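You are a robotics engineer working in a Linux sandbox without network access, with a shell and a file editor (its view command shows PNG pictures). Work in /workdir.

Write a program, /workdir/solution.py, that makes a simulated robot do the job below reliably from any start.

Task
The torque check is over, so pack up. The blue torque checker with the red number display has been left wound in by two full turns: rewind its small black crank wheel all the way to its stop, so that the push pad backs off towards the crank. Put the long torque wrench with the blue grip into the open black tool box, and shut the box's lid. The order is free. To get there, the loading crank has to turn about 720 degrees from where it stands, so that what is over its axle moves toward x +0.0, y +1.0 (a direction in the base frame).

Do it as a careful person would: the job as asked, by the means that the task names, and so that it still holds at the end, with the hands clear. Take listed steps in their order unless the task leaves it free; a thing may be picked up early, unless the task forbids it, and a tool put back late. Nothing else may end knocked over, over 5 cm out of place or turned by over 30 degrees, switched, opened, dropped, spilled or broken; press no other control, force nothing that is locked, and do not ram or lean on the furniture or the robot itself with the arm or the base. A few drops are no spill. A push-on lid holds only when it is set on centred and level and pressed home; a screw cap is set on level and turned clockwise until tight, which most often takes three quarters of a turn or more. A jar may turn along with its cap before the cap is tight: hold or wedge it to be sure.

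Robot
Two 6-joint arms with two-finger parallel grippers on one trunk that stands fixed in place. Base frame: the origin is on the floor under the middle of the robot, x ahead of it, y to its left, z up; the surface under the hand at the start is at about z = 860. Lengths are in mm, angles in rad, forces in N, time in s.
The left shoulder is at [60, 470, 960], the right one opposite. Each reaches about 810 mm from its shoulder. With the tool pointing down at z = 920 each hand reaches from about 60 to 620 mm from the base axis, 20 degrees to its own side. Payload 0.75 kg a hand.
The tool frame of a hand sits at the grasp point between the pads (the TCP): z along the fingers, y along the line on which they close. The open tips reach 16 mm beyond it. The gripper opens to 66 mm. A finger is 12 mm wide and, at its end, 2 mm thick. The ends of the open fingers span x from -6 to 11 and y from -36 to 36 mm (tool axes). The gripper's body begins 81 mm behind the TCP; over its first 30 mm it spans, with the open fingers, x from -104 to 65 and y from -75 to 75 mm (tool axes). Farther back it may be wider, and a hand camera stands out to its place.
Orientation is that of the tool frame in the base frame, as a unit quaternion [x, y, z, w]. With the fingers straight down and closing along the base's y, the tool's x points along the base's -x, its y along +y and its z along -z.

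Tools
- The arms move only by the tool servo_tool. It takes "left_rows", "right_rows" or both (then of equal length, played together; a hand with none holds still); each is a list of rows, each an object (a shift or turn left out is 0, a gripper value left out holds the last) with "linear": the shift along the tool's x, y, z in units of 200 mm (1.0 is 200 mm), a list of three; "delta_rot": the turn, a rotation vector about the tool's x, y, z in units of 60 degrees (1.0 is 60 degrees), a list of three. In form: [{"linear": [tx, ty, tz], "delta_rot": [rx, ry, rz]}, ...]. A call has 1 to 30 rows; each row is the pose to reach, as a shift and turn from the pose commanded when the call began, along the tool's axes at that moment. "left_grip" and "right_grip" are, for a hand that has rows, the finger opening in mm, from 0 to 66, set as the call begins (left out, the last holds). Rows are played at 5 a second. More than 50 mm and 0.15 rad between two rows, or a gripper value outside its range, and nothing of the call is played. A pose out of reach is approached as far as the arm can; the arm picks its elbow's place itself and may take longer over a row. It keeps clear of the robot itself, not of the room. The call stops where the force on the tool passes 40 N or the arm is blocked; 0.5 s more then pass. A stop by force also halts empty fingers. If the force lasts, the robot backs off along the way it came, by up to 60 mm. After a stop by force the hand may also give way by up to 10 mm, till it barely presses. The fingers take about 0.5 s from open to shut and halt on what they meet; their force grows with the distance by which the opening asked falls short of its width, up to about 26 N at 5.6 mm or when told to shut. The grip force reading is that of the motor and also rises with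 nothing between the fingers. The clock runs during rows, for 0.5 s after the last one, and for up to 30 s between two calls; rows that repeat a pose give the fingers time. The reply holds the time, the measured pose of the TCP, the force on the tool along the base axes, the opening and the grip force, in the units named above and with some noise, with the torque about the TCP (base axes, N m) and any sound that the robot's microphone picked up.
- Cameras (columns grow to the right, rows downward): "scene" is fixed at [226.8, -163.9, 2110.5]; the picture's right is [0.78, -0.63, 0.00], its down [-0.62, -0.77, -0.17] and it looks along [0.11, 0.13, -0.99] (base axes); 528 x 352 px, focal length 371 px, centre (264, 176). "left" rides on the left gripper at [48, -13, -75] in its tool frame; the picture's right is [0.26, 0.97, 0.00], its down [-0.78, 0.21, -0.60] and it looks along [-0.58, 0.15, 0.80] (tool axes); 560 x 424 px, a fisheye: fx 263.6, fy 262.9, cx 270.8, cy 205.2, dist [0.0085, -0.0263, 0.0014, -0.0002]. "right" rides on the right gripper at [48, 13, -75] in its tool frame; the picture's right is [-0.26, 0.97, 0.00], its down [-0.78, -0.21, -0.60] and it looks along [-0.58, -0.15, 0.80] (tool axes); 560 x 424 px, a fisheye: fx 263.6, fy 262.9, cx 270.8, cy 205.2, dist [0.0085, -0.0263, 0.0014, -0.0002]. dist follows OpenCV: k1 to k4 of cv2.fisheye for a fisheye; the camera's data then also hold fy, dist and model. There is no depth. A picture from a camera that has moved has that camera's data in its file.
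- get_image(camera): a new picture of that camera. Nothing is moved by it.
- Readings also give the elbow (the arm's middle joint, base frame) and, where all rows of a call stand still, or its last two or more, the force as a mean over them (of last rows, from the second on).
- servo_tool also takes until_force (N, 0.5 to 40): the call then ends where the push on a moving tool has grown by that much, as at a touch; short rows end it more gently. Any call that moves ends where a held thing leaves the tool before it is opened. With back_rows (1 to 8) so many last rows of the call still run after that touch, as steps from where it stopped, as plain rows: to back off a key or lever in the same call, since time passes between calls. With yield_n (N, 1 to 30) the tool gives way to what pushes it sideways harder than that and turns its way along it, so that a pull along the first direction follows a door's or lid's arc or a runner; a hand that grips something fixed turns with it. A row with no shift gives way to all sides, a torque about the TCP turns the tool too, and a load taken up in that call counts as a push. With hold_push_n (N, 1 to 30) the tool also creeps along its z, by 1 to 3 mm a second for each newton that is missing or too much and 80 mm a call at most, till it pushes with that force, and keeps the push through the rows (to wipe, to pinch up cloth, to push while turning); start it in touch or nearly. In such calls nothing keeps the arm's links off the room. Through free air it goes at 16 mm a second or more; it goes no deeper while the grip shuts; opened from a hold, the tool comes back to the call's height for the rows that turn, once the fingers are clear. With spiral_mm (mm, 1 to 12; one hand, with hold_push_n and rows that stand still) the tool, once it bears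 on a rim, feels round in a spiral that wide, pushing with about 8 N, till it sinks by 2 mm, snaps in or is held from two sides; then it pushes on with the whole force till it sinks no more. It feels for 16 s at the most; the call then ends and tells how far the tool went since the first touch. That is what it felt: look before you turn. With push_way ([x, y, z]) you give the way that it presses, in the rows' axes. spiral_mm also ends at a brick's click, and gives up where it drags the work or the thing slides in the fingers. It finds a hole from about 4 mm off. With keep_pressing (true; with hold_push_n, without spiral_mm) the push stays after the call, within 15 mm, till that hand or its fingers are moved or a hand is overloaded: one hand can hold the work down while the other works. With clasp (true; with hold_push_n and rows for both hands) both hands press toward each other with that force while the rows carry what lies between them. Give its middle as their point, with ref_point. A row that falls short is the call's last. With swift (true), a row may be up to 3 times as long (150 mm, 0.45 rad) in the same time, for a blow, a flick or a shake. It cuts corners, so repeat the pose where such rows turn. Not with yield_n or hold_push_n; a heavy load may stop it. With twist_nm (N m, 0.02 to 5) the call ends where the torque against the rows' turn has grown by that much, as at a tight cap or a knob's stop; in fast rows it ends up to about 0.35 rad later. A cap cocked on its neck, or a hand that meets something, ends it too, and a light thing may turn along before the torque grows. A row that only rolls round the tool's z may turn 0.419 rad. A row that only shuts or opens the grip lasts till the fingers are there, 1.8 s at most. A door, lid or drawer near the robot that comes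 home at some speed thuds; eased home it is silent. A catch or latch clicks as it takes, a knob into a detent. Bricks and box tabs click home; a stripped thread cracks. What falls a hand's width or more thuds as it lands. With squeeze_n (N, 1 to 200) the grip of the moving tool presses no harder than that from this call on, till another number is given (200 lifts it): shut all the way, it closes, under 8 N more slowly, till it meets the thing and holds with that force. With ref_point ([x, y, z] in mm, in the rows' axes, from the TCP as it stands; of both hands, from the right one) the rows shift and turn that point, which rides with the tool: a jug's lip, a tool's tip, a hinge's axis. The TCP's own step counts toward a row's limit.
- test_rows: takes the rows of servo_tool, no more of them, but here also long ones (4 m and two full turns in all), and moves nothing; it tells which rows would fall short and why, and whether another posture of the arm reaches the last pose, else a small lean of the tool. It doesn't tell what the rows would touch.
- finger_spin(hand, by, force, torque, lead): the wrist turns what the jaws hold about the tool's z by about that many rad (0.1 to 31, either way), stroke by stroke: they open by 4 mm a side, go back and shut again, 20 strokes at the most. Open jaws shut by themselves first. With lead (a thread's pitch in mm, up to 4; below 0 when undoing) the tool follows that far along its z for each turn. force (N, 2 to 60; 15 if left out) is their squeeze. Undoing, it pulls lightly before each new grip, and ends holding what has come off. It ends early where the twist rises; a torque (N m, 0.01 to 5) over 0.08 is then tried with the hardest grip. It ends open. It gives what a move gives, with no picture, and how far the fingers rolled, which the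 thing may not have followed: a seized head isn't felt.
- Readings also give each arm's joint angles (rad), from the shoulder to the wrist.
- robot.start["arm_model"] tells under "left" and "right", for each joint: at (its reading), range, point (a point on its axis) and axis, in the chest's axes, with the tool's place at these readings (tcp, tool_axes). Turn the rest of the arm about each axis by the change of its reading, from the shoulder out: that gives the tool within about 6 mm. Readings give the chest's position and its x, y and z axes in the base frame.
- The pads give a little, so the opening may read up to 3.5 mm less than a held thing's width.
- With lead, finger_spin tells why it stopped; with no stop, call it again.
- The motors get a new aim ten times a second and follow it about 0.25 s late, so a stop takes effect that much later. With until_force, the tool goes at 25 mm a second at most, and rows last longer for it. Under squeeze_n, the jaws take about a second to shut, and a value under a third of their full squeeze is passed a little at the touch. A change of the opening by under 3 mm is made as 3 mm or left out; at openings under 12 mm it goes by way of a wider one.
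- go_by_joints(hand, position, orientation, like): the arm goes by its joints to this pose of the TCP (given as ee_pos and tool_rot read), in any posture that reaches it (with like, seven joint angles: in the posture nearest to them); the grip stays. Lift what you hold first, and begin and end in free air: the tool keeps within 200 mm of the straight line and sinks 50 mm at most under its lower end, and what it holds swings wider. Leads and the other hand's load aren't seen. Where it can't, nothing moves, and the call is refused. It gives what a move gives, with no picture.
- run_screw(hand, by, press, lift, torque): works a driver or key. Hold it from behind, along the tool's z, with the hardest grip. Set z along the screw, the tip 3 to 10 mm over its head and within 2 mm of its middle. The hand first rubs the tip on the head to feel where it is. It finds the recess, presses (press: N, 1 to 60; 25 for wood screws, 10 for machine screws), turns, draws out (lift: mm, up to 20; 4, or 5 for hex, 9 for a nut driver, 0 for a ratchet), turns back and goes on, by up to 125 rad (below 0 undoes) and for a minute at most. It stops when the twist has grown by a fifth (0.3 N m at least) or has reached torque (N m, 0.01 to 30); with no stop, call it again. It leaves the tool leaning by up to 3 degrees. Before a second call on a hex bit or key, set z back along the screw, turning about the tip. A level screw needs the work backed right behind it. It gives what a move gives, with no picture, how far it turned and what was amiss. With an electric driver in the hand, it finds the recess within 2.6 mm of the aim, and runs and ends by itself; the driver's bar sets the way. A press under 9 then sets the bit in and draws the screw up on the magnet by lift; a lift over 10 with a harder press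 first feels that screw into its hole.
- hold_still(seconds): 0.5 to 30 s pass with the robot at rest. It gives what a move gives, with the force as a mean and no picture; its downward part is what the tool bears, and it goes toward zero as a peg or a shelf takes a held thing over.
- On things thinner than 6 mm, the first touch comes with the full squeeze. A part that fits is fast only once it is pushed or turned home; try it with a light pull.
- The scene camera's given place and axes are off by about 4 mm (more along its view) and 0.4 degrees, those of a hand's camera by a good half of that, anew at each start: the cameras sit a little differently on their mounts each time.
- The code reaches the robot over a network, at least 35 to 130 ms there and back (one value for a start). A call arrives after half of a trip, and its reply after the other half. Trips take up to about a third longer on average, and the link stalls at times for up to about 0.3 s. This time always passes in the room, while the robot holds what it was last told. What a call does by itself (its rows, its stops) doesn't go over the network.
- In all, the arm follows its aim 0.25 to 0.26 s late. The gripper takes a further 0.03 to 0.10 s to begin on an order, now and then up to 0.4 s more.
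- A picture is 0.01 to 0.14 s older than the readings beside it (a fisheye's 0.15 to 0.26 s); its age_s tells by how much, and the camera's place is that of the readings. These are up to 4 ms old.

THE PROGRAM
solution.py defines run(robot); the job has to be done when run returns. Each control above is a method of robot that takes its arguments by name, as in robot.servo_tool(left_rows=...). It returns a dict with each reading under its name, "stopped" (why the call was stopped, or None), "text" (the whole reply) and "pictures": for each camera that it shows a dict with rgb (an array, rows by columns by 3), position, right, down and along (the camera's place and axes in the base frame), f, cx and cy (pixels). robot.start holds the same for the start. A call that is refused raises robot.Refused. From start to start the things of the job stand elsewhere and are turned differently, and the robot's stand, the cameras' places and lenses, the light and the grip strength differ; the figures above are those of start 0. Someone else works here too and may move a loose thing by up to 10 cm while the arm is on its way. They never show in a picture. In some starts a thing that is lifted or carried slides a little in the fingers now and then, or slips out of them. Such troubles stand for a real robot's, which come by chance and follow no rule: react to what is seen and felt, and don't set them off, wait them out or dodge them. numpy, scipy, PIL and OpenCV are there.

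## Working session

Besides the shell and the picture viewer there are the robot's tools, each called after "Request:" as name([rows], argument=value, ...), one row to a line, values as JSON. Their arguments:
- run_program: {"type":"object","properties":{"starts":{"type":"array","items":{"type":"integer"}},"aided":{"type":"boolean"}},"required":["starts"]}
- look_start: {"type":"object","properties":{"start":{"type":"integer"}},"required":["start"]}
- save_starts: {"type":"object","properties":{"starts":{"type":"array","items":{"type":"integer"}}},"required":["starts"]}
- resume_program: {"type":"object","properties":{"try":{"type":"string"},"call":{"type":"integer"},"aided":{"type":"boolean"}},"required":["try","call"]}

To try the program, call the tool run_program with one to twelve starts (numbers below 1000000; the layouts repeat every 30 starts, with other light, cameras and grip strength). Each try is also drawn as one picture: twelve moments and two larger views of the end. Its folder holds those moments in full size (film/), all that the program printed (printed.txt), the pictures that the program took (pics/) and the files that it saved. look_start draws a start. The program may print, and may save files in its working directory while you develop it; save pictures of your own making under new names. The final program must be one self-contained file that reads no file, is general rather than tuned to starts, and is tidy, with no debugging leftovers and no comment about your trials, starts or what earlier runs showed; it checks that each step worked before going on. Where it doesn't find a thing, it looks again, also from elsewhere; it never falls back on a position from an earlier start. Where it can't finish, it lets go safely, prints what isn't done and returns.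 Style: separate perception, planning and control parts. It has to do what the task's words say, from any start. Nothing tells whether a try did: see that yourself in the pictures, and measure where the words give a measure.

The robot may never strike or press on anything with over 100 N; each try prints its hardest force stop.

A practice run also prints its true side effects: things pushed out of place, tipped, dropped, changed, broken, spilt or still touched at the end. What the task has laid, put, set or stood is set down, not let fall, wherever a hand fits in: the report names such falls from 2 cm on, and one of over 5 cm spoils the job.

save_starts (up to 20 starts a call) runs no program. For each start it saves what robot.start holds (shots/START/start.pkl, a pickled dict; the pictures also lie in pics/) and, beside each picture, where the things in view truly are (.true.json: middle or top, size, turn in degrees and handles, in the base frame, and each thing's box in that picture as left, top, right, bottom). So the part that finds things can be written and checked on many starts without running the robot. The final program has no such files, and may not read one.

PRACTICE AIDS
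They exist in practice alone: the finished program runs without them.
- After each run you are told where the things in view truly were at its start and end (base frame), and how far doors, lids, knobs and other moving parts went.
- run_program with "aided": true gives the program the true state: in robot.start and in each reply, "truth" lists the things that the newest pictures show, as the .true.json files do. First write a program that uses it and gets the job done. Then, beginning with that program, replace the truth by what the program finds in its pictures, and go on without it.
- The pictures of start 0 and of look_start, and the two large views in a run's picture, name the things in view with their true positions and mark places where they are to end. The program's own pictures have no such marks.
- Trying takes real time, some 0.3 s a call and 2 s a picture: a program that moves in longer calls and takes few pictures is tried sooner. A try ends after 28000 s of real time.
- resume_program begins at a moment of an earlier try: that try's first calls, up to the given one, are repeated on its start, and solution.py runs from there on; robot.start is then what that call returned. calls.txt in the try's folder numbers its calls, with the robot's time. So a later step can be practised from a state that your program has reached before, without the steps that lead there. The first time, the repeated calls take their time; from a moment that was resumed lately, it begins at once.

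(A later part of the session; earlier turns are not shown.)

```bash
cd /workdir && cat src/d_planning.py src/e_plan_jobs.py
```

```text
# ======================================================================================
# Planning
# ======================================================================================

class Kinematics:
    """An arm's six joints: waist, shoulder, elbow, forearm roll, wrist bend, tool roll.

    Only postures with the elbow up and a positive wrist bend are used, so a pose has one solution.
    """
    TOOL = np.column_stack([-Z, Y, X])
    LEAST_BEND = 0.2

    def __init__(self, model, chest):
        shoulder, elbow, wrist = (np.array(model["point"][i]) for i in (1, 3, 5))
        self.shoulder = shoulder + chest
        self.upper, self.fore = np.linalg.norm(elbow - shoulder), np.linalg.norm(wrist - elbow)
        self.hand = np.linalg.norm(model["tcp"] - wrist)
        self.crook = np.arctan2((elbow - shoulder)[0], (elbow - shoulder)[2]) - model["at"][1]
        self.low, self.high = np.array(model["range"])[[0, 1, 3, 4, 5, 6]].T
        self.low[4] = self.LEAST_BEND

    def links(self, q):
        """Elbow position(s) and tool pose(s) for joint angles (..., 6)."""
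        waist = turn(Z, q[..., 0])
        elbow = self.shoulder + (waist @ turn(Y, q[..., 1] + self.crook))[..., 2] * self.upper
        forearm = waist @ turn(Y, q[..., 1] + q[..., 2] - np.pi / 2)
        hand = forearm @ turn(X, q[..., 3]) @ turn(Y, q[..., 4]) @ turn(X, q[..., 5])
        return elbow, frame(elbow + forearm[..., 0] * self.fore + hand[..., 0] * self.hand, hand @ self.TOOL)

    def pose(self, q):
        return self.links(q)[1]

    def joints(self, pose):
        """Joint angles for tool pose(s); the arm is stretched out towards what it cannot reach."""
        wrist = pose[..., :3, 3] - pose[..., :3, 2] * self.hand - self.shoulder
        out, up = np.hypot(wrist[..., 0], wrist[..., 1]), wrist[..., 2]
        span = np.hypot(out, up)
        waist = np.arctan2(wrist[..., 1], wrist[..., 0])
        spread = (self.upper ** 2 + span ** 2 - self.fore ** 2) / (2 * self.upper * span)
        lean = np.arctan2(out, up) - np.arccos(np.clip(spread, -1, 1))
        dip = -np.arctan2(up - self.upper * np.cos(lean), out - self.upper * np.sin(lean))
        m = np.swapaxes(turn(Z, waist) @ turn(Y, dip), -1, -2) @ pose[..., :3, :3] @ self.TOOL.T
        return np.stack([waist, lean - self.crook, dip - lean + self.crook + np.pi / 2,
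                         np.arctan2(m[..., 1, 0], -m[..., 2, 0]), np.arccos(np.clip(m[..., 0, 0], -1, 1)),
                         np.arctan2(m[..., 0, 1], m[..., 0, 2])], -1)

    def slack(self, q):
        """How far the joints are from their limits, and the elbow from being straight."""
        to_limits = np.minimum(q - self.low, self.high - q).min(-1)
        return np.minimum(to_limits, q[..., 2] - self.crook - 0.25)


TIP = 16.0


BODY_SPHERES = np.array(
    [(x, y, -92, 15) for x in (-8, 10) for y in np.linspace(-61, 61, 6)]
    + [(x, y, z, r) for x, z, r in ((53, -86, 14), (-72, -122, 20), (-96, -116, 20)) for y in (-11, 11)]
    + [(-45, 0, -128, 14), (-5, 0, -120, 28), (0, 0, -157, 35), (0, 0, -197, 38)])


def finger_spheres(opening):
    """Spheres (x, y, z, radius) that cover the fingers, in the tool frame, from the tips back."""
    finger = (3, 2, 12, 4), (5, 4, 5, 5), (7, 7, -3, 7), (11, 12, -20, 9), (15, 16, -38, 12), (17, 18, -58, 12)
    return np.array([(i * x, j * (opening / 2 + y), z, r) for x, y, z, r in finger for i in (-1, 1) for j in (-1, 1)])


def hand_spheres(opening, tips):
    fingers = finger_spheres(opening)
    return np.vstack([fingers if tips else fingers[-8:], BODY_SPHERES])


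def wrench_spheres(in_hand):
    """Spheres that cover a wrench whose pose in the tool frame is `in_hand`."""
    points = carry(in_hand, np.outer(np.linspace(-152, 152, 11), X))
    return np.column_stack([points, np.full(len(points), 16.0)])


def arm_spheres(kin, q, hand):
    """Centres (..., n, 3) and radii of the spheres that cover an arm with its hand."""
    elbow, tool = kin.links(q)
    wrist = tool[..., :3, 3] - tool[..., :3, 2] * kin.hand
    fore, upper = np.linspace(0.13, 1, 8)[:, None], np.linspace(0.15, 0.6, 4)[:, None]
    centres = [carry(tool, hand[:, :3]), wrist[..., None, :] * (1 - fore) + elbow[..., None, :] * fore,
               elbow[..., None, :] * (1 - upper) + kin.shoulder * upper]
    return np.concatenate(centres, -2), np.concatenate([hand[:, 3], [36, 34, 30, 26, 26, 26, 32, 42], [38] * 4])


def arm_solids(kin, q):
    """A resting arm as an obstacle for the other one."""
    elbow, tool = kin.links(q)
    wrist = tool[:3, 3] - tool[:3, 2] * kin.hand
    solids = blocks(tool, (-115, 65, -75, 75, -235, -75), (-30, 30, -62, 62, -75, TIP))
    for start, end in ((kin.shoulder - 100 * Z, kin.shoulder), (kin.shoulder, elbow), (elbow, wrist)):
        along = Rotation.align_vectors([end - start], [X])[0].as_matrix()
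        solids += blocks(frame(start, along), (-35, np.linalg.norm(end - start) + 35, -38, 38, -38, 38))
    return solids


def clearance(kin, q, hand, solids):
    """Least distance between the arm at joint angles (..., 6) and the solids."""
    centres, radii = arm_spheres(kin, q, hand)
    flat = centres.reshape(-1, 3).astype(np.float32)
    least = np.full(len(flat), np.inf, np.float32)
    for pose, half in solids:
        pose = pose.astype(np.float32)
        beyond = np.maximum(np.abs((flat - pose[:3, 3]) @ pose[:3, :3]) - half.astype(np.float32), 0)
        least = np.minimum(least, np.einsum("ij,ij->i", beyond, beyond))
    return (np.sqrt(least).reshape(centres.shape[:-1]) - radii).min(-1)


def room(kin, poses, hand, solids):
    """Rates paths (n, k, 4, 4) by their least clearance, less a charge near the joints' limits.

    `solids` holds one list of obstacles for each of the k steps. Paths that can't be followed get -inf.
    """
    q = kin.joints(poses)
    slack = kin.slack(q).min(-1)
    usable = (slack > 0.04) & (np.abs(np.diff(q, axis=1)).max((1, 2), initial=0) < 1.0)
    rating = np.full(len(poses), -np.inf)
    if usable.any():
        gaps = np.min([clearance(kin, q[usable, k], hand, around) for k, around in enumerate(solids)], 0)
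        rating[usable] = np.minimum(gaps, 28) - 50 * np.maximum(0.22 - slack[usable], 0)
    return rating


SWAY = np.array([1, 1, 1, 0.5, 0.5, 0.4])


def joint_line(start, end, step=0.05):
    return np.linspace(start, end, 2 + int((np.abs(end - start) * SWAY).max() / step))[1:]


def plan_route(kin, start, goal, hand, solids):
    """Joint angles along a way through free air, found by growing random trees from both ends."""
    rng = np.random.default_rng(0)
    ends = np.array([start, goal])
    end_gaps = clearance(kin, ends, hand, solids)
    least_slack = min(0.03, kin.slack(ends).min() - 0.01)

    def free(q, wanted):
        needed = np.minimum(wanted, (end_gaps - 3 + 60 * (np.abs(q[:, None] - ends) * SWAY).max(-1)).min(-1))
        return (clearance(kin, q, hand, solids) >= needed) & (kin.slack(q) >= least_slack)

    def grow(tree, target, wanted):
        """Extends a tree (a list of ways from its root) towards the target and returns the new way."""
        way = tree[np.argmin(np.linalg.norm((np.array([way[-1] for way in tree]) - target) * SWAY, axis=1))]
        line = joint_line(way[-1], target)
        for q in line[np.cumprod(free(line, wanted)) > 0]:
            way = way + [q]
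            tree.append(way)
        return way

    def straightened(way, wanted):
        route, here = [], 0
        while here < len(way) - 1:
            there = next((k for k in range(len(way) - 1, here + 1, -1)
                          if free(joint_line(way[here], way[k]), wanted).all()), here + 1)
            route += list(joint_line(way[here], way[there]))
            here = there
        return route

    for wanted in (35, 22, 10):
        between = kin.pose(start + rng.uniform(-0.1, 1.1, (600, 1)) * (goal - start))
        spread = np.linspace(0.3, 1.3, 600)[:, None]
        targets = kin.joints(frame(between[:, :3, 3] + spread * rng.normal((-30, 0, 40), (110, 110, 70), (600, 3)),
                                   spin(spread * rng.normal(0, (0.2, 0.2, 0.6), (600, 3))) @ between[:, :3, :3]))
        trees = [[start]], [[goal]]
        for k, target in enumerate([goal, *targets[free(targets, wanted)]]):
            one = grow(trees[k % 2], target, wanted)
            other = grow(trees[1 - k % 2], one[-1], wanted)
            if np.allclose(one[-1], other[-1]):
                way = (one + other[::-1])[::1 if k % 2 == 0 else -1]
                back = straightened([start, *straightened(way, wanted)][::-1], wanted)
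                return np.array([goal, *back][-2::-1])
    raise Trouble("there is no free way for the arm")


# ---- the wrench ----------------------------------------------------------------------

PICK_OPENING, DROP_OPENING = 46.0, 30.0
LOOK_HEIGHT, OVER_RIM = 110.0, 42.0


def wrench_grasp(along, flip, pitch, roll):
    """Tool pose(s) in the frame of a lying wrench, the fingers across its shaft."""
    rotation = turn(X, roll) @ turn(Y, pitch) @ turn(Z, flip) @ POINTING_DOWN
    return frame(along * X - rotation[..., 2] * (TIP - 10), rotation)


def rising(poses, heights):
    """Paths (n, k, 4, 4) that go straight up from the poses."""
    return shifted(poses[:, None], np.outer(heights, Z))


def plan_placing(kin, box, in_hand, solids, start):
    """The rating and the tool's path of the best way to lower a held wrench to the box's floor.

    At long reach the wrench comes in tipped, since the wrist then stays nearer to the shoulder.
    """
    end, along, across, roll, tip = lattice((0, np.pi), (-12, 0, 12), (-15, 0, 15), rad([-12, -6, 0, 6, 12]),
                                            rad([-20, -10, 0, 10, 20])).T
    shaft = unit(in_hand[:3, 0] * (1, 0, 1))
    upright = np.column_stack([shaft, Y, np.cross(shaft, Y)])
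    upright = upright if upright[2, 2] < 0 else upright * (1, -1, -1)
    part = np.linspace(1, 0, 5)
    rise = box.RIM + OVER_RIM - box.FLOOR + Wrench.HALF_LENGTH * np.abs(np.sin(tip))
    middles = np.stack(np.broadcast_arrays(along[:, None], across[:, None],
                                           box.FLOOR + Wrench.RADIUS + np.outer(rise, part)), -1)
    attitudes = turn(Y, np.outer(tip, part)) @ (turn(Z, end) @ turn(X, roll))[:, None]
    paths = box.pose @ frame(middles, attitudes) @ np.linalg.inv(frame(in_hand[:3, 3], upright))
    rating = room(kin, paths, hand_spheres(DROP_OPENING, tips=False), [solids] * len(part))
    rating -= 0.25 * np.abs(along) + 0.05 * np.abs(across) + 8 * np.abs(roll) + 20 * np.abs(tip)
    rating -= 0.7 * np.abs(kin.joints(paths[:, 0]) - start)[:, 3:].sum(-1)
    return rating.max(), paths[np.argmax(rating)]


def plan_pick(kins, wrench, box, solids):
    """Chooses the arm and the grasp (tool pose in the wrench's frame) that suit picking and placing."""
    plans = []
    rolls = rad(np.arange(-28, 29, 7))
    hand = hand_spheres(PICK_OPENING, tips=False)
    for offsets in ((0,), (-20, 20), (-40, 40)):
        for side, kin in kins.items():
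            around = solids[side] + wrench.solids()
            for offset, flip, pitch in lattice(offsets, (0, np.pi), rad(np.arange(-48, 49, 8))):
                grasps = wrench_grasp(Wrench.BALANCE + offset, flip, pitch, rolls)
                paths = rising(wrench.pose @ grasps, (0, 40, LOOK_HEIGHT))
                picks = room(kin, paths, hand, [around] * 3) - 22 * np.abs(rolls)
                best = np.argmax(picks)
                if picks[best] > -5:
                    lifted = kin.joints(paths[best, -1])
                    placing, _ = plan_placing(kin, box, np.linalg.inv(grasps[best]), solids[side], lifted)
                    both = min(picks[best], placing + 6) + 0.4 * (picks[best] + placing)
                    plans.append((both - 9 * abs(pitch) - 0.7 * abs(lifted[5]) - 0.3 * abs(offset), side, grasps[best]))
        rating, side, grasp = max(plans, key=lambda plan: plan[0], default=(-np.inf, None, None))
        if rating > 0:
            break
    if rating < -30:
        raise Trouble("no hand can take the wrench from where it lies to the box")
    return side, grasp


# ---- the lid -------------------------------------------------------------------------

PINCH_OPENING, PINCH_GAP, PUSH_GAP = 50.0, 75.0, 28.0


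@dataclass(frozen=True)
class Stroke:
    """A hand's part in shutting the lid: tool poses in the lid's frame, one for each lid angle."""
    side: str
    angles: np.ndarray
    holds: np.ndarray
    rating: float

    def poses(self, box):
        return box.lid_pose(self.angles) @ self.holds


def backed_off(poses, distance):
    return poses @ frame(-distance * Z)


def resting_on_lid(along, rotations):
    """Tool poses in the lid's frame at which the shut fingers, turned as given, bear on its front."""
    poses = frame(np.array([along, Box.LID_FRONT + 30, 0]) - TIP * rotations[..., 2], rotations)
    fingers = finger_spheres(0)
    x, y, z = np.moveaxis(carry(poses, fingers[:, :3]), -1, 0)
    beside = np.maximum(np.maximum(Box.LID_FRONT - y, np.abs(x) - Box.HALF_LENGTH), 0)
    below = np.where(beside < fingers[:, 3], np.sqrt(np.abs(fingers[:, 3] ** 2 - beside ** 2)) - z, -np.inf)
    return shifted(poses, (Box.LID_TOP + below.max(-1))[..., None] * Z)


def blend(first, last, count):
    """Rotations (n, count, 3, 3) that go evenly from each of the first to each of the last."""
    swing = rotation_vector(last @ np.swapaxes(first, -1, -2))
    return spin(np.linspace(0, 1, count)[:, None] * swing[:, None]) @ first[:, None]


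def plan_push(kins, box, solids):
    """The best way to push the lid shut with the fingers on its top, or None."""
    angles = np.linspace(box.lid, 0, 8)
    tilt, bearing, roll = lattice(rad(np.arange(10, 116, 15)), rad(np.arange(0, 360, 20)), rad(np.arange(0, 360, 45))).T
    rotations = turn(Z, bearing) @ turn(Y, tilt) @ turn(Z, roll - bearing) @ POINTING_DOWN
    best = None
    for side, kin in kins.items():
        around = [solids[side] + replace(box, lid=angle).solids() for angle in angles]
        for along in (-130, -65, 0, 65, 130):
            holds, ends = resting_on_lid(along, rotations), []
            for k, charge in ((0, 6), (-1, 14)):
                paths = box.lid_pose(angles[k]) @ rising(holds, (0, PUSH_GAP))
                rating = room(kin, paths, BODY_SPHERES, [around[k]] * 2) - charge * tilt
                kept = np.argsort(-rating)[:60]
                kept = kept[rating[kept] > 0]
                ends.append((kept, rating[kept], kin.joints(paths[kept, 0])))
            (firsts, first_rating, first_q), (lasts, last_rating, last_q) = ends
            travel = np.abs(first_q[:, None] - last_q)[..., 3:].sum(-1)
            promise = (first_rating[:, None] + last_rating) / 2 - 2.5 * travel - 0.02 * abs(along)
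            if not promise.size:
                continue
            i, j = np.unravel_index(np.argsort(-promise, axis=None)[:25], promise.shape)
            strokes = resting_on_lid(along, blend(rotations[firsts[i]], rotations[lasts[j]], len(angles)))
            rating = promise[i, j] + np.minimum(room(kin, box.lid_pose(angles) @ strokes, BODY_SPHERES, around) - 20, 0)
            k = np.argmax(rating)
            if rating[k] > (best.rating if best else -5):
                fine = resting_on_lid(along, blend(rotations[firsts[i]], rotations[lasts[j]], 29)[k])
                best = Stroke(side, np.linspace(box.lid, 0, 29), fine, rating[k])
    return best


def plan_pull(kins, box, solids, end):
    """The best way to pinch the lid's front wall and draw the lid forward to the angle `end`, or None."""
    angles = np.linspace(box.lid, end, 5)
    along, slant, flip = lattice((-160, -63, 63, 160), rad(np.arange(-60, 61, 10)), (0, np.pi)).T
    rim = np.column_stack([along, np.full(len(along), box.LID_FRONT + 1), np.full(len(along), 15.0)])
    holds = frame(rim, turn(Y, slant) @ turn(Z, flip))
    paths = box.lid_pose(angles) @ holds[:, None]
    paths = np.concatenate([backed_off(paths[:, :1], PINCH_GAP), paths, backed_off(paths[:, -1:], PINCH_GAP)], 1)
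    best = None
    for side, kin in kins.items():
        around = [solids[side] + replace(box, lid=angle).solids() for angle in (angles[0], *angles, end)]
        rating = room(kin, paths, hand_spheres(PINCH_OPENING, tips=False), around)
        travel = np.abs(np.diff(kin.joints(paths), axis=1))[..., 3:].sum((1, 2))
        rating -= 6 * np.abs(slant) + 0.05 * np.abs(along) + 1.5 * travel
        k = np.argmax(rating)
        if rating[k] > (best.rating if best else -5):
            best = Stroke(side, np.linspace(box.lid, end, 16), holds[[k] * 16], rating[k])
    return best
```

```bash
cd /workdir && cat src/g_arm.py dev/dbg.py dev/offl.py dev/x_lid.py
```

```text
class Arm:
    """Drives one arm. The soft joints trail their command, so each command leads by that lag."""
    LAG = np.array([0.004, 0.016, 0.010, 0.006, 0.006, 0.005])
    ROWS_PER_CALL = 30

    def __init__(self, robot, side):
        self.robot, self.side = robot, side
        self.kin = Kinematics(robot.start["arm_model"][side], np.array(robot.start["chest position"]))
        self.reading = robot.start
        self.commanded = self.pose
        self.sense = np.zeros(6)
        self.bias = np.array([0, -0.006, 0, 0, 0, 0])

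    @property
    def pose(self):
        rotation = Rotation.from_quat(self.reading[self.side + "_tool_rot"]).as_matrix()
        return frame(self.reading[self.side + "_ee_pos"], rotation)

    @property
    def joints(self):
        return self.kin.joints(self.pose)

    @property
    def opening(self):
        return self.reading[self.side + "_opening"]

    @property
    def force(self):
        return np.array(self.reading[self.side + "_force"])

    def _play(self, commands, **options):
        """Sends commanded poses as rows. Returns False if the robot stopped the move."""
        for first in range(0, len(commands), self.ROWS_PER_CALL):
            part = commands[first:first + self.ROWS_PER_CALL]
            rows = [{"linear": (step[:3, 3] / 200).tolist(),
                     "delta_rot": (rotation_vector(step[:3, :3]) / rad(60)).tolist()}
                    for step in np.linalg.inv(self.commanded) @ np.array(part)]
            self.reading = self.robot.servo_tool(**{self.side + "_rows": rows}, **options)
            self.commanded = part[-1]
            if self.reading["stopped"]:
                self.commanded, self.sense = self.pose, np.zeros(6)
                return False
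        return True

    def follow(self, poses, **options):
        """Takes the tool through the poses, one row each. Returns False if the robot stopped it."""
        before, commands = self.joints, [self.commanded]
        for q in self.kin.joints(np.array(poses)):
            self.sense = np.clip(self.sense + (q - before) / 0.004, -1, 1)
            before = q
            command = self.kin.pose(q + self.LAG * self.sense + self.bias)
            commands += list(pose_line(commands[-1], command, 45, 0.14))
        return self._play(commands[1:], **options)

    def move(self, goal, step=20, **options):
        return self.follow(pose_line(self.pose, goal, step), **options)

    def settle(self, goal, step=20, within=2.0):
        """Moves straight to a goal in free air and corrects what the joints fall short."""
        for _ in range(3):
            if not self.move(goal, step):
                return False
            self.bias = np.clip(self.bias + 0.7 * (self.kin.joints(goal) - self.joints), -0.04, 0.04)
            if np.linalg.norm(self.pose[:3, 3] - goal[:3, 3]) < within:
                break
        return True

    def grip(self, opening, squeeze=200, rows=3):
        self._play([self.commanded] * rows, **{self.side + "_grip": opening, "squeeze_n": squeeze})

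    def travel(self, goal, hand, solids):
        """Goes to a goal by a way that keeps clear of the solids."""
        route = plan_route(self.kin, self.joints, self.kin.joints(goal), hand, solids)
        return self.follow(self.kin.pose(route)) and self.settle(goal)
import pickle
np.set_printoptions(precision=1,suppress=True,linewidth=220)
_LOG=open('log.txt','w')
def log(*a): print(*a,file=_LOG,flush=True)
def truth(rep):
    t=rep['truth']
    if isinstance(t,dict): t=t.get('things',t)
    return {x['name']:x for x in t}
def extra(rep):
    return [l for l in rep['text'].split('\n') if not l.startswith(('left','right','chest','time_s'))]
import sys,pickle,json,time; sys.path.insert(0,'/tmp'); sys.path.insert(0,'/workdir/dev')
import numpy as np
from sol import *
from cam import truth_of
np.set_printoptions(precision=2,suppress=True,linewidth=220)
def things(th):
    lid=th['tool box lid']; c=np.array(th['tool box']['centre'])
    box=Box(flat_pose(c[0],c[1],BENCH,rad(th['tool box']['yaw'])),rad(lid['now']))
    w=th['torque wrench']; wr=Wrench(flat_pose(*w['centre'],rad(w['yaw'])))
    ch=Checker(frame(th['loading crank']['pivot']))
    return box,wr,ch
def start(s): return pickle.load(open(f'/workdir/shots/{s}/start.pkl','rb'))
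def kins_of(st):
    kins={s:Kinematics(st['arm_model'][s],np.array(st['chest position'])) for s in('left','right')}
    q={s:kins[s].joints(frame(st[s+'_ee_pos'],Rotation.from_quat(st[s+'_tool_rot']).as_matrix())) for s in kins}
    return kins,q
other={'left':'right','right':'left'}
import cv2
from cam import load,gamma
sys.path.insert(0,'/workdir'); from mont import mont
NOSPH=np.zeros((0,4))
def robot_spheres(st):
    kins,q=kins_of(st)
    return np.vstack([np.column_stack(arm_spheres(kins[s],q[s],hand_spheres(66,True))) for s in kins])
def overlay(view,model,values,k=2.5,size=(400,400),centre=None,g=0.7):
    poses=model.poses(np.array(values,float)); solids=model.solids(np.array(values,float)); inv=np.linalg.inv(view.pose)
    pts=[]
    for pose,o in zip(poses,model.outlines):
        o=view.unhidden(pose,o,solids)
        if not len(o): continue
        c,w=view.agreement(pose[None],o,1.2)
        p=carry(inv@pose,o['at']); R=(inv@pose)[:3,:3]; n=unit(np.cross(o['along']@R.T,p)); n*=np.where((n*(o['out']@R.T)).sum(1)<0,-1,1)[:,None]
        u=np.stack(view.pixels(p+n*o['radius'][:,None]),-1); m=w[0]>0
        pts+=list(zip(u[m],c[0][m]))
    if centre is None: a=np.array([p[0] for p in pts]); centre=(a.min(0)+a.max(0))/2
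    M=np.array([[k,0,size[0]/2-centre[0]*k],[0,k,size[1]/2-centre[1]*k]])
    im=gamma(cv2.warpAffine(np.ascontiguousarray(view.picture['rgb'][:,:,::-1]),M,size,flags=cv2.INTER_CUBIC),g)
    for u,c in pts:
        v=M@[u[0],u[1],1]; cv2.circle(im,(int(v[0]*16),int(v[1]*16)),24,(0,255,0) if c>0.3 else (0,255,255) if c>0 else (0,0,255),-1,cv2.LINE_AA,4)
    return im
def wrist_view(path,side,opening):
    p=load(path); cam=frame(p['position'],np.column_stack([p[k] for k in('right','down','along')]))
    sg=-1 if side=='left' else 1
    inT=frame((48,13*sg,-75),Rotation.from_matrix(np.column_stack([(-0.26*sg,0.97,0),(-0.78,-0.21*sg,-0.60),(-0.58,-0.15*sg,0.80)])).as_matrix())
    tool=cam@np.linalg.inv(inT); f=finger_spheres(opening)
    return View(p,np.column_stack([carry(tool,f[:,:3]),f[:,3]])),tool
KNOWN={}
def things(rep):
    KNOWN.update(truth(rep)); th=KNOWN
    lid=th['tool box lid']; c=np.array(th['tool box']['centre'])
    box=Box(flat_pose(c[0],c[1],BENCH,rad(th['tool box']['yaw'])),rad(lid['now']))
    w=th['torque wrench']; wr=Wrench(flat_pose(*w['centre'],rad(w['yaw'])))
    return box,wr,Checker(frame(th['loading crank']['pivot']))
def run(robot):
    arms={s:Arm(robot,s) for s in('left','right')}; kins={s:a.kin for s,a in arms.items()}
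    home={s:a.pose for s,a in arms.items()}
    other={'left':'right','right':'left'}
    box,wr,ch=things(robot.start)
    fixed={sd:ch.solids()+ch.surroundings()+arm_solids(kins[other[sd]],arms[other[sd]].joints) for sd in kins}
    sol={sd:fixed[sd]+box.solids() for sd in kins}
    def rep(A,tag):
        things(A.reading); w=KNOWN['torque wrench']
        log(tag,'t',A.reading['time_s'],'p',A.pose[:3,3],'lag',A.pose[:3,3]-A.commanded[:3,3],'o',A.opening,'F',A.force,'W',w['centre'],w['yaw'],w['tilt'],w['foot_top_z'],'lid',KNOWN['tool box lid']['now'],KNOWN['tool box']['centre'][:2],extra(A.reading))
    if abs(wr.pose[1,3]+419)<3:
        A=arms['right']; A.grip(46)
        for off in (-45,-25,25,45):
            box,wr,ch=things(A.reading)
            P=wr.pose@wrench_grasp(off,0,0,0)
            A.travel(shifted(P,60*Z),hand_spheres(46,True),sol['right']); A.settle(shifted(P,5*Z),10); A.grip(0); rep(A,'off %d shut'%off)
            A.move(shifted(P,70*Z),10); rep(A,'  up'); A.grip(0,200,8); rep(A,'  wait'); A.move(shifted(P,5*Z),8); A.grip(46); A.move(shifted(P,60*Z))
        box,wr,ch=things(A.reading)
    side,g=plan_pick(kins,wr,box,sol); A=arms[side]; A.grip(46)
    A.travel(shifted(wr.pose@g,LOOK_HEIGHT*Z),hand_spheres(46,True),sol[side]); rep(A,'hover'); robot.get_image(camera=side); robot.get_image(camera='scene')
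    box,wr,ch=things(A.reading); P=wr.pose@g
    A.settle(shifted(P,40*Z)); robot.get_image(camera=side)
    A.move(shifted(P,2*Z),8); rep(A,'down'); A.grip(0); rep(A,'shut'); inh=np.linalg.inv(g)
    A.settle(shifted(P,LOOK_HEIGHT*Z),15); rep(A,'up'); robot.get_image(camera=side); robot.get_image(camera='scene')
    _,path=plan_placing(A.kin,box,inh,sol[side],A.joints)
    A.travel(path[0],np.vstack([hand_spheres(16,True),wrench_spheres(inh)]),sol[side]); rep(A,'over'); robot.get_image(camera=side); robot.get_image(camera='scene')
    for p in path[1:-1]: A.move(p,10); rep(A,' lower')
    robot.get_image(camera=side); robot.get_image(camera='scene')
    for h in (15,5,-3,-10): A.move(shifted(path[-1],h*Z),5); rep(A,' low %d'%h)
    A.grip(30); rep(A,'open')
    A.follow([q for a,b in zip(path[:0:-1],path[-2::-1]) for q in pose_line(a,b,15)]); rep(A,'out'); robot.get_image(camera=side)
    A.travel(home[side],hand_spheres(30,True),sol[side]); rep(A,'home'); robot.get_image(camera='scene')
    box,wr,ch=things(A.reading)
    push=plan_push(kins,box,fixed)
    if push is None or push.rating<14:
        pull=plan_pull(kins,box,fixed,rad(62)); A=arms[pull.side]; ps=pull.poses(box); A.grip(PINCH_OPENING)
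        A.travel(backed_off(ps[0],PINCH_GAP),hand_spheres(PINCH_OPENING,True),fixed[pull.side]+box.solids()); rep(A,'prepinch'); robot.get_image(camera=pull.side)
        A.settle(ps[0],12); rep(A,'at'); A.grip(0,8); rep(A,'pinched')
        for k in range(1,16,5): A.follow(ps[k:k+5]); rep(A,' pull %.0f'%np.degrees(pull.angles[k+4]))
        A.grip(PINCH_OPENING); rep(A,'released'); A.move(backed_off(ps[-1],PINCH_GAP),12); rep(A,'back')
        box,wr,ch=things(A.reading)
        A.travel(home[pull.side],hand_spheres(PINCH_OPENING,True),fixed[pull.side]+box.solids()); rep(A,'home'); robot.get_image(camera='scene')
        box,wr,ch=things(A.reading)
        push=plan_push(kins,box,fixed)
    A=arms[push.side]; A.grip(0); ps=push.poses(box); log('push',push.side,push.rating,push.holds[0,:3,3],push.holds[-1,:3,3])
    A.travel(box.lid_pose()@shifted(push.holds[0],PUSH_GAP*Z),hand_spheres(0,True),fixed[push.side]+box.solids()); rep(A,'prepush')
    A.move(ps[0],8)
    for k in range(1,29,4): A.follow(ps[k:k+4]); rep(A,' push %.0f'%np.degrees(push.angles[k+3]))
    for h in (4,8,12,16,20):
        ok=A.move(shifted(ps[-1],-h*Z),2); rep(A,' press %d'%h)
        if not ok: break
    A.move(shifted(ps[-1],50*Z),10); rep(A,'off'); box,wr,ch=things(A.reading)
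    A.travel(home[push.side],hand_spheres(0,True),fixed[push.side]+box.solids()); rep(A,'home'); robot.get_image(camera='scene')
```

```bash
cd /workdir && cat dev/t_cal2.py dev/t_chk.py dev/t_box.py dev/t_plan.py dev/x_views.py dev/cam.py mont.py; ls runs runs/008_start7/pics runs/006_start0/pics; cat shots/0/pics/*scene.true.json | head -c 5000
```

```text
from offl import *
import glob
from scipy.optimize import least_squares
D=dict(px0=42,px1=240,py0=-120,py1=380,pz0=-50,pz1=-25,bx0=57,bx1=85,by=22,bz1=18,wr=45,wf=-17,wb=-7,r1x=85,r2x=132,rz=0,rr=4,pr=7.5,pend=-68,sr=6)
keys=list(D)
def outl(d):
    fixed=[block_outline((d['px0'],d['px1'],d['py0'],d['py1'],d['pz0'],d['pz1']),BLUE,1e9),block_outline((d['bx0'],d['bx1'],-d['by'],d['by'],d['pz1'],d['bz1']),BLUE,1e9,weight=-1,depth=14)]
    out=[]
    for o,L,sp in ((fixed[0],(d['px1']-d['px0'],d['py1']-d['py0'],d['pz1']-d['pz0']),(14,34,2)),(fixed[1],(d['bx1']-d['bx0'],2*d['by'],d['bz1']-d['pz1']),(3,4,4))):
        for m in o:
            ax=int(np.argmax(np.abs(m['along']))); n=sp[ax]; mm=np.repeat(m[None],n); mm['at'][:,ax]+=((np.arange(n)+.5)/n-.5)*L[ax]; out.append(mm)
    out+=[rod_end(d['wf']*X,d['wr'],-1,LIGHT,48,weight=-1.5,depth=8),rod_end(d['wb']*X,d['wr'],1,LIGHT,48,weight=-1.5,depth=8)]
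    out+=[rod((d[k],40,d['rz']),(d[k],280,d['rz']),d['rr'],BLUE,12,weight=-1) for k in('r1x','r2x')]
    out+=[rod((d['pend']+4,0,35),(-29,0,35),d['pr'],COOL,8)]
    return np.concatenate(out)
V=[]
for pat,piv in [('008_start10/pics/0*',(570,370)),('008_start7/pics/0*',(520,420)),('006_start0/pics/00[24]',(470,370)),('006_start1/pics/00[25]',(520,420))]:
    for path in sorted(glob.glob(f'/workdir/runs/{pat}_left.png')):
        if '000_' in path: continue
        v,tool=wrist_view(path,'left',66); V.append((v,tool[:3,3],np.array([*piv,915.]),'w'))
for s in (2,3,4,7,9,10,11,12,17,18,19):
    st=start(s); V.append((View(st['pictures']['scene'],robot_spheres(st)),things(truth_of(s))[2].pose[:3,3],things(truth_of(s))[2].pose[:3,3],'s'))
def pose(i,p): 
    v,pv,piv,k=V[i]; return frame(pv,spin(p[3:]))@frame(piv+p[:3]-pv)
P=np.zeros((len(V),6))
for i,(v,pv,piv,k) in enumerate(V):
    m=CheckerModel(pivot=pv)
    f=refine(v,m,[*piv,0,0,0,0,0],(1,1,1,0,0,0.05,0.05,0.05) if k=='w' else (6,6,0,0,0,0,0,0.005),(16,11,7,4) if k=='w' else (3,2,1.2)); P[i,:3]=f.values[:3]-piv; P[i,3:]=f.values[5:]
def geo(i,p,o):
    v=V[i][0]; T=np.linalg.inv(v.pose)@pose(i,p); q=carry(T,o['at'].astype(float)); R=T[:3,:3]
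    n=unit(np.cross(o['along']@R.T,q)); n*=np.where((n*(o['out']@R.T)).sum(1)<0,-1,1)[:,None]
    q=q+n*o['radius'][:,None]; u=np.stack(v.pixels(q),-1); u2=np.stack(v.pixels(q+n),-1); ut=unit(np.stack(v.pixels(q+o['along']@R.T),-1)-u)
    nn=np.stack([-ut[:,1],ut[:,0]],-1); nn*=np.sign((nn*(u2-u)).sum(1))[:,None]
    return u,nn
d=np.array([D[k] for k in keys],float)
for R in (8,6,4,3,2.5):
    o=outl(dict(zip(keys,d))); obs=[]
    for i,(v,pv,piv,k) in enumerate(V):
        T=pose(i,P[i]); sol=blocks(T,(57,85,-22,22,-25,18),Checker.DISPLAY,(-17,-7,-40,40,-22,22),(-17,-7,-22,22,-40,40),(-17,-7,-32,32,-32,32),(-68,-17,-8,8,27,43))
        eye=v.pose[:3,3]; pts=carry(T,o['at']); pts=pts+unit(eye-pts)*(14+1.5*o['radius'][:,None])
        ok=~crosses(eye,pts,sol,v.robot_spheres)&(v.agreement(T[None],o,1.5)[1][0]>0)
        u,nn=geo(i,P[i],o); r=R if k=='w' else min(R,2.5); off=np.arange(-r,r+.01,0.25)
        S=lambda e: v.sample(o['shade'][:,None],u[:,:1]+nn[:,:1]*e,u[:,1:]+nn[:,1:]*e,0.6)
        c=(S(off-0.8)-S(off+0.8))*np.sign(o['weight'])[:,None]; j=c.argmax(1); ok&=(c.max(1)>0.5)&(j>0)&(j<len(off)-1)
        obs.append((np.where(ok)[0],(u+nn*off[j][:,None])[ok],nn[ok]))
    def res_i(i,p,o):
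        idx,t,nn=obs[i]; u,_=geo(i,p,o[idx]); w=V[i][3]=='w'
        return np.r_[((u-t)*nn).sum(1),p[:3]/((1.2,1.2,1.2) if w else (5,5,2)),p[3:]/(0.08 if w else 0.004)]
    for it in range(4):
        o=outl(dict(zip(keys,d))); os_=[outl(dict(zip(keys,d+0.05*e))) for e in np.eye(len(d))]
        n=len(d)+P.size; H=np.eye(n)*1e-6; H[:len(d),:len(d)]+=np.eye(len(d))*0.05; g=np.zeros(n); tot=[]
        for i in range(len(V)):
            r=res_i(i,P[i],o); w=1/(1+(r/0.8)**2); w[-6:]=1; tot+=list(r[:-6])
            J=np.zeros((len(r),n)); J[:,:len(d)]=np.array([(res_i(i,P[i],x)-r)/0.05 for x in os_]).T
            for a,h in enumerate([.05]*3+[3e-4]*3): J[:,len(d)+6*i+a]=(res_i(i,P[i]+h*np.eye(6)[a],o)-r)/h
            H+=J.T@(J*w[:,None]); g+=J.T@(w*r)
        st=-np.linalg.solve(H,g); d+=st[:len(d)]; P+=st[len(d):].reshape(-1,6)
    print(R,len(tot),np.median(np.abs(tot)).round(2),{k:round(x,1) for k,x in zip(keys,d.tolist())},flush=True)
print(np.c_[P[:,:3],np.degrees(P[:,3:])].round(1))
from offl import *
import glob
ims=[]; rng=np.random.default_rng(1)
for pat,piv in [('008_start10/pics/0*',(570,370)),('008_start7/pics/0*',(520,420)),('006_start0/pics/00[24]',(470,370)),('006_start1/pics/00[25]',(520,420))]:
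    for i,path in enumerate([p for p in sorted(glob.glob(f'/workdir/runs/{pat}_left.png')) if '000_' not in p]):
        if i in (3,4,7,8): continue
        v,tool=wrist_view(path,'left',66); t=time.time(); out=[]
        for k in range(3):
            f=sight_crank(v,tool,Checker(frame(np.array([*piv,915])+rng.normal(0,1,3)*(8,8,2))),0,[]); out.append('%s a%.0f q%.2f'%((f.values[:3]-[*piv,915]).round(1),np.degrees(f.values[4]),f.quality))
        print(path[14:-9],*out,np.degrees(f.values[5:]).round(),'w %.0f t %.1f'%(f.weight,(time.time()-t)/3))
        if i in(0,1,6) and len(ims)<6: ims.append(overlay(v,CheckerModel(pivot=tool[:3,3]),f.values,1.3,(520,480),(270,190),1))
mont(ims,3,'/workdir/v/m0.png')
from offl import *
ims=[]; m=BoxModel(); print([len(o) for o in m.outlines])
for s in map(int,sys.argv[1:]):
    st=start(s); box,wr,ch=things(truth_of(s)); v=View(st['pictures']['scene'],robot_spheres(st)); t=time.time()
    xs,ys=np.arange(220,720,18.),np.arange(-550,560,18.)
    cool=v.on_plane(cv2.blur(v.shades[COOL],(9,9))+10,xs,ys,BENCH+60)-10
    cells=lattice(xs,ys)[(cool.ravel()>-1.5)&(cool.ravel()<0.8)]
    g=np.array([[*c,a,Box.WIDE_OPEN] for c in cells for a in rad(np.arange(0,360,7.5))])
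    gs=likely_guesses(v,m,g,(18,18,rad(7.5),1),4); t1=time.time()
    fits=[refine(v,m,x,(12,12,0.08,0.03)) for x in gs]; f=max(fits,key=lambda f:f.merit)
    print(s,len(g),'err',f.values[:2]-box.pose[:2,3],'%.1f lid %.1f'%(np.degrees(wrap(f.values[2]-heading(box.pose))),np.degrees(f.values[3])),'w %.0f q %.2f'%(f.weight,f.quality),[round(x.merit) for x in fits],'t %.1f %.1f'%(t1-t,time.time()-t1))
    ims.append(overlay(v,m,f.values,2*370/v.picture['f']))
mont(ims[:12],4,'/workdir/v/m0.png')
from offl import *
what=sys.argv[1]
for s in map(int,sys.argv[2:]):
    st=start(s); box,wr,ch=things(truth_of(s)); kins,q=kins_of(st)
    fixed={sd:ch.solids()+ch.surroundings()+arm_solids(kins[other[sd]],q[other[sd]]) for sd in kins}
    sol={sd:fixed[sd]+box.solids() for sd in kins}
    t=time.time()
    if 'w' in what:
      try:
        side,g=plan_pick(kins,wr,box,sol); K=kins[side]; pick=wr.pose@g; inh=np.linalg.inv(g)
        up=shifted(pick,Z*LOOK_HEIGHT)
        rt,path=plan_placing(K,box,inh,sol[side],K.joints(up)); place=path[-1]
        t1=time.time()
        r=plan_route(K,K.joints(up),K.joints(path[0]),np.vstack([hand_spheres(16,True),wrench_spheres(inh)]),sol[side])
        loc=np.linalg.inv(box.pose)@place
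        print(s,side,'g',g[0,3].round(),g[:3,2],'cl %.0f'%clearance(K,K.joints(pick),hand_spheres(46,False),sol[side]+wr.solids()),'place %.0f'%rt,loc[:2,3].round(),loc[:3,2],'cl %.0f slack %.2f'%(clearance(K,K.joints(path),hand_spheres(30,False),sol[side]).min(),K.slack(K.joints(path)).min()),'route',len(r),'maxz %.0f'%K.pose(r)[:,2,3].max(),'slope %.2f'%np.abs((K.pose(r)@inh)[:,2,0]).max(),'t %.1f %.1f'%(t1-t,time.time()-t1))
      except Trouble as e: print(s,'TROUBLE',e)
    t=time.time()
    f=lambda p: None if p is None else (p.side[0],round(float(p.rating)),int(p.holds[0,0,3]),[int(np.degrees(np.arccos(-h[2,2]))) for h in p.holds[[0,-1]]])
    if 'l' in what: print(s,'push',[f(plan_push(kins,replace(box,lid=rad(a)),fixed)) for a in(105,80,70,60)],'pull',[f(plan_pull(kins,box,fixed,rad(a))) for a in (70,60)],'t %.1f'%(time.time()-t))
def run(robot):
    L=Arm(robot,'left'); th=truth(robot.start)
    piv=np.array(th['loading crank']['pivot']); ch=Checker(frame(piv)); sol=ch.solids()+ch.surroundings()
    for off,lean,pitch in [((-43,50,110),35,10),((-43,35,85),35,10),((-43,0,100),0,10),((-90,0,70),0,35),((-100,40,30),20,45),((-20,0,130),10,-5),((-60,90,50),55,15),((-40,120,110),10,25),((20,60,130),25,0)]:
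        L.travel(frame(piv+off,turn(X,-rad(lean))@turn(Y,-rad(pitch))@POINTING_DOWN),hand_spheres(66,True),sol)
        L.grip(66,200,2); robot.get_image(camera='left')
import numpy as np, cv2, json
def load(path):
    p=json.load(open(path[:-4]+'.json')); p['rgb']=cv2.imread(path)[:,:,::-1].copy(); return p
def proj(p,X):
    X=np.asarray(X,float)-np.asarray(p['position']); c=np.stack([X@np.asarray(p[k]) for k in('right','down','along')],-1)
    if p.get('model')=='fisheye':
        r=np.hypot(c[...,0],c[...,1])+1e-9; t=np.arctan2(r,c[...,2]); k=p['dist']; td=t*(1+k[0]*t**2+k[1]*t**4+k[2]*t**6+k[3]*t**8)
        return np.stack([p['cx']+p['f']*td*c[...,0]/r,p['cy']+p['fy']*td*c[...,1]/r],-1)
    return np.stack([p['cx']+p['f']*c[...,0]/c[...,2],p['cy']+p['f']*c[...,1]/c[...,2]],-1)
def warp(p,origin,u,v,ur,vr,res):
    a=np.arange(ur[0],ur[1],res); b=np.arange(vr[0],vr[1],res)
    X=np.asarray(origin,float)+a[None,:,None]*np.asarray(u,float)+b[:,None,None]*np.asarray(v,float)
    m=proj(p,X).astype(np.float32)
    return cv2.remap(np.ascontiguousarray(p['rgb'][:,:,::-1]),m[...,0],m[...,1],cv2.INTER_CUBIC)
def grid(im,ur,vr,res,step,col=(0,255,255)):
    ov=im.copy()
    for a in np.arange(np.ceil(ur[0]/step)*step,ur[1],step):
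        x=int(round((a-ur[0])/res)); cv2.line(ov,(x,0),(x,im.shape[0]),col,1)
    for b in np.arange(np.ceil(vr[0]/step)*step,vr[1],step):
        y=int(round((b-vr[0])/res)); cv2.line(ov,(0,y),(im.shape[1],y),col,1)
    im=cv2.addWeighted(ov,0.25,im,0.75,0)
    for a in np.arange(np.ceil(ur[0]/step)*step,ur[1],step):
        cv2.putText(im,str(int(a)),(int((a-ur[0])/res)-8,10),0,0.33,(0,0,255),1)
    for b in np.arange(np.ceil(vr[0]/step)*step,vr[1],step):
        cv2.putText(im,str(int(b)),(0,int((b-vr[0])/res)+4),0,0.33,(0,0,255),1)
    return im
def gamma(im,g): return (255*(im/255.)**g).astype(np.uint8)
def truth_of(s):
    th={}
    for c in ['scene','left','right']:
        for t in json.load(open(f'/workdir/shots/{s}/pics/000_{c}.true.json'))['things']: th[t['name']]=t
    return th
import sys,cv2,numpy as np
def mont(files,cols,out,scale=1.0,labels=None):
    ims=[cv2.imread(f) if isinstance(f,str) else f for f in files]
    ims=[cv2.resize(i,None,fx=scale,fy=scale,interpolation=cv2.INTER_CUBIC if scale>1 else cv2.INTER_AREA) for i in ims]
    h=max(i.shape[0] for i in ims); w=max(i.shape[1] for i in ims)
    rows=(len(ims)+cols-1)//cols
    M=np.zeros((rows*h,cols*w,3),np.uint8)
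    for k,i in enumerate(ims):
        r,c=divmod(k,cols); M[r*h:r*h+i.shape[0],c*w:c*w+i.shape[1]]=i
        if labels: cv2.putText(M,str(labels[k]),(c*w+4,r*h+18),0,0.6,(0,255,255),2)
    cv2.imwrite(out,M)
if __name__=='__main__':
    mont(sys.argv[4:],int(sys.argv[2]),sys.argv[1],float(sys.argv[3]),[f.split('/')[-1][:-4] for f in sys.argv[4:]])
runs:
002_start0
003_start1
004_start0
005_start1
005_start7
006_start0
006_start1
007_start0
007_start5
007_start9
008_start10
008_start7

runs/006_start0/pics:
000_left.json
000_left.png
000_right.json
000_right.png
000_scene.json
000_scene.png
002_left.json
002_left.png
004_left.json
004_left.png
011_left.json
011_left.png
022_left.json
022_left.png
033_left.json
033_left.png
073_left.json
073_left.png
078_left.json
078_left.png
079_scene.json
079_scene.png

runs/008_start7/pics:
000_left.json
000_left.png
000_right.json
000_right.png
000_scene.json
000_scene.png
007_left.json
007_left.png
014_left.json
014_left.png
021_left.json
021_left.png
026_left.json
026_left.png
031_left.json
031_left.png
039_left.json
039_left.png
044_left.json
044_left.png
050_left.json
050_left.png
055_left.json
055_left.png
{"time_s": 0.0, "things": [{"name": "loading crank", "centre": [458.0, 370.0, 919.0], "handles": [[427.0, 370.0, 950.0]], "moves": "turns", "axis": [1.0, 0.0, 0.0], "pivot": [470.0, 370.0, 915.0], "now": 720.0, "shut_open": [0.0, 1080.0], "box": [205, 61, 230, 85]}, {"name": "torque wrench", "centre": [414.0, -419.0, 873.0], "size": [332.0, 30.0, 26.0], "yaw": 0.0, "tilt": 0, "foot_top_z": [860.0, 886.0], "box": [319, 229, 400, 300]}, {"name": "tool box", "centre": [447.0, -216.0, 921.0], "size": [400.0, 208.0, 123.0], "yaw": -18.0, "tilt": 0, "foot_top_z": [860.0, 983.0], "box": [260, 154, 405, 262]}, {"name": "tool box lid",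 "centre": [502.0, -50.0, 1077.0], "handles": [[499.0, -58.0, 1189.0]], "moves": "turns", "axis": [-0.95, 0.31, 0.0], "pivot": [480.0, -115.0, 984.0], "now": 105.0, "shut_open": [0.0, 105.0], "box": [246, 103, 393, 196]}, {"name": "tool battery", "centre": [500.0, -559.0, 892.0], "size": [70.0, 50.0, 64.0], "yaw": -90.0, "tilt": 0, "foot_top_z": [860.0, 924.0], "box": [397, 269, 426, 292]}, {"name": "torque checker push pad", "centre": [574.0, 370.0, 919.0], "moves": "slides", "axis": [-1.0, 0.0, 0.0], "now": -0.0, "shut_open": [0.0, 26.0], "box": [242, 48, 251, 57]}, {"name": "red rag", "centre": [403.0, -751.0, 861.0], "corners": [[525.0, -813.0, 861.0], [463.0, -626.0, 861.0], [274.0, -688.0, 861.0], [336.0, -875.0, 862.0]], "top_z": 863.0, "own_corners": [[274.0, -688.0, 861.0], [336.0, -875.0, 862.0], [525.0, -813.0, 861.0], [463.0, -626.0, 861.0]], "lies_open": 1.0, "box": [404, 312, 467, 352]}]}
```

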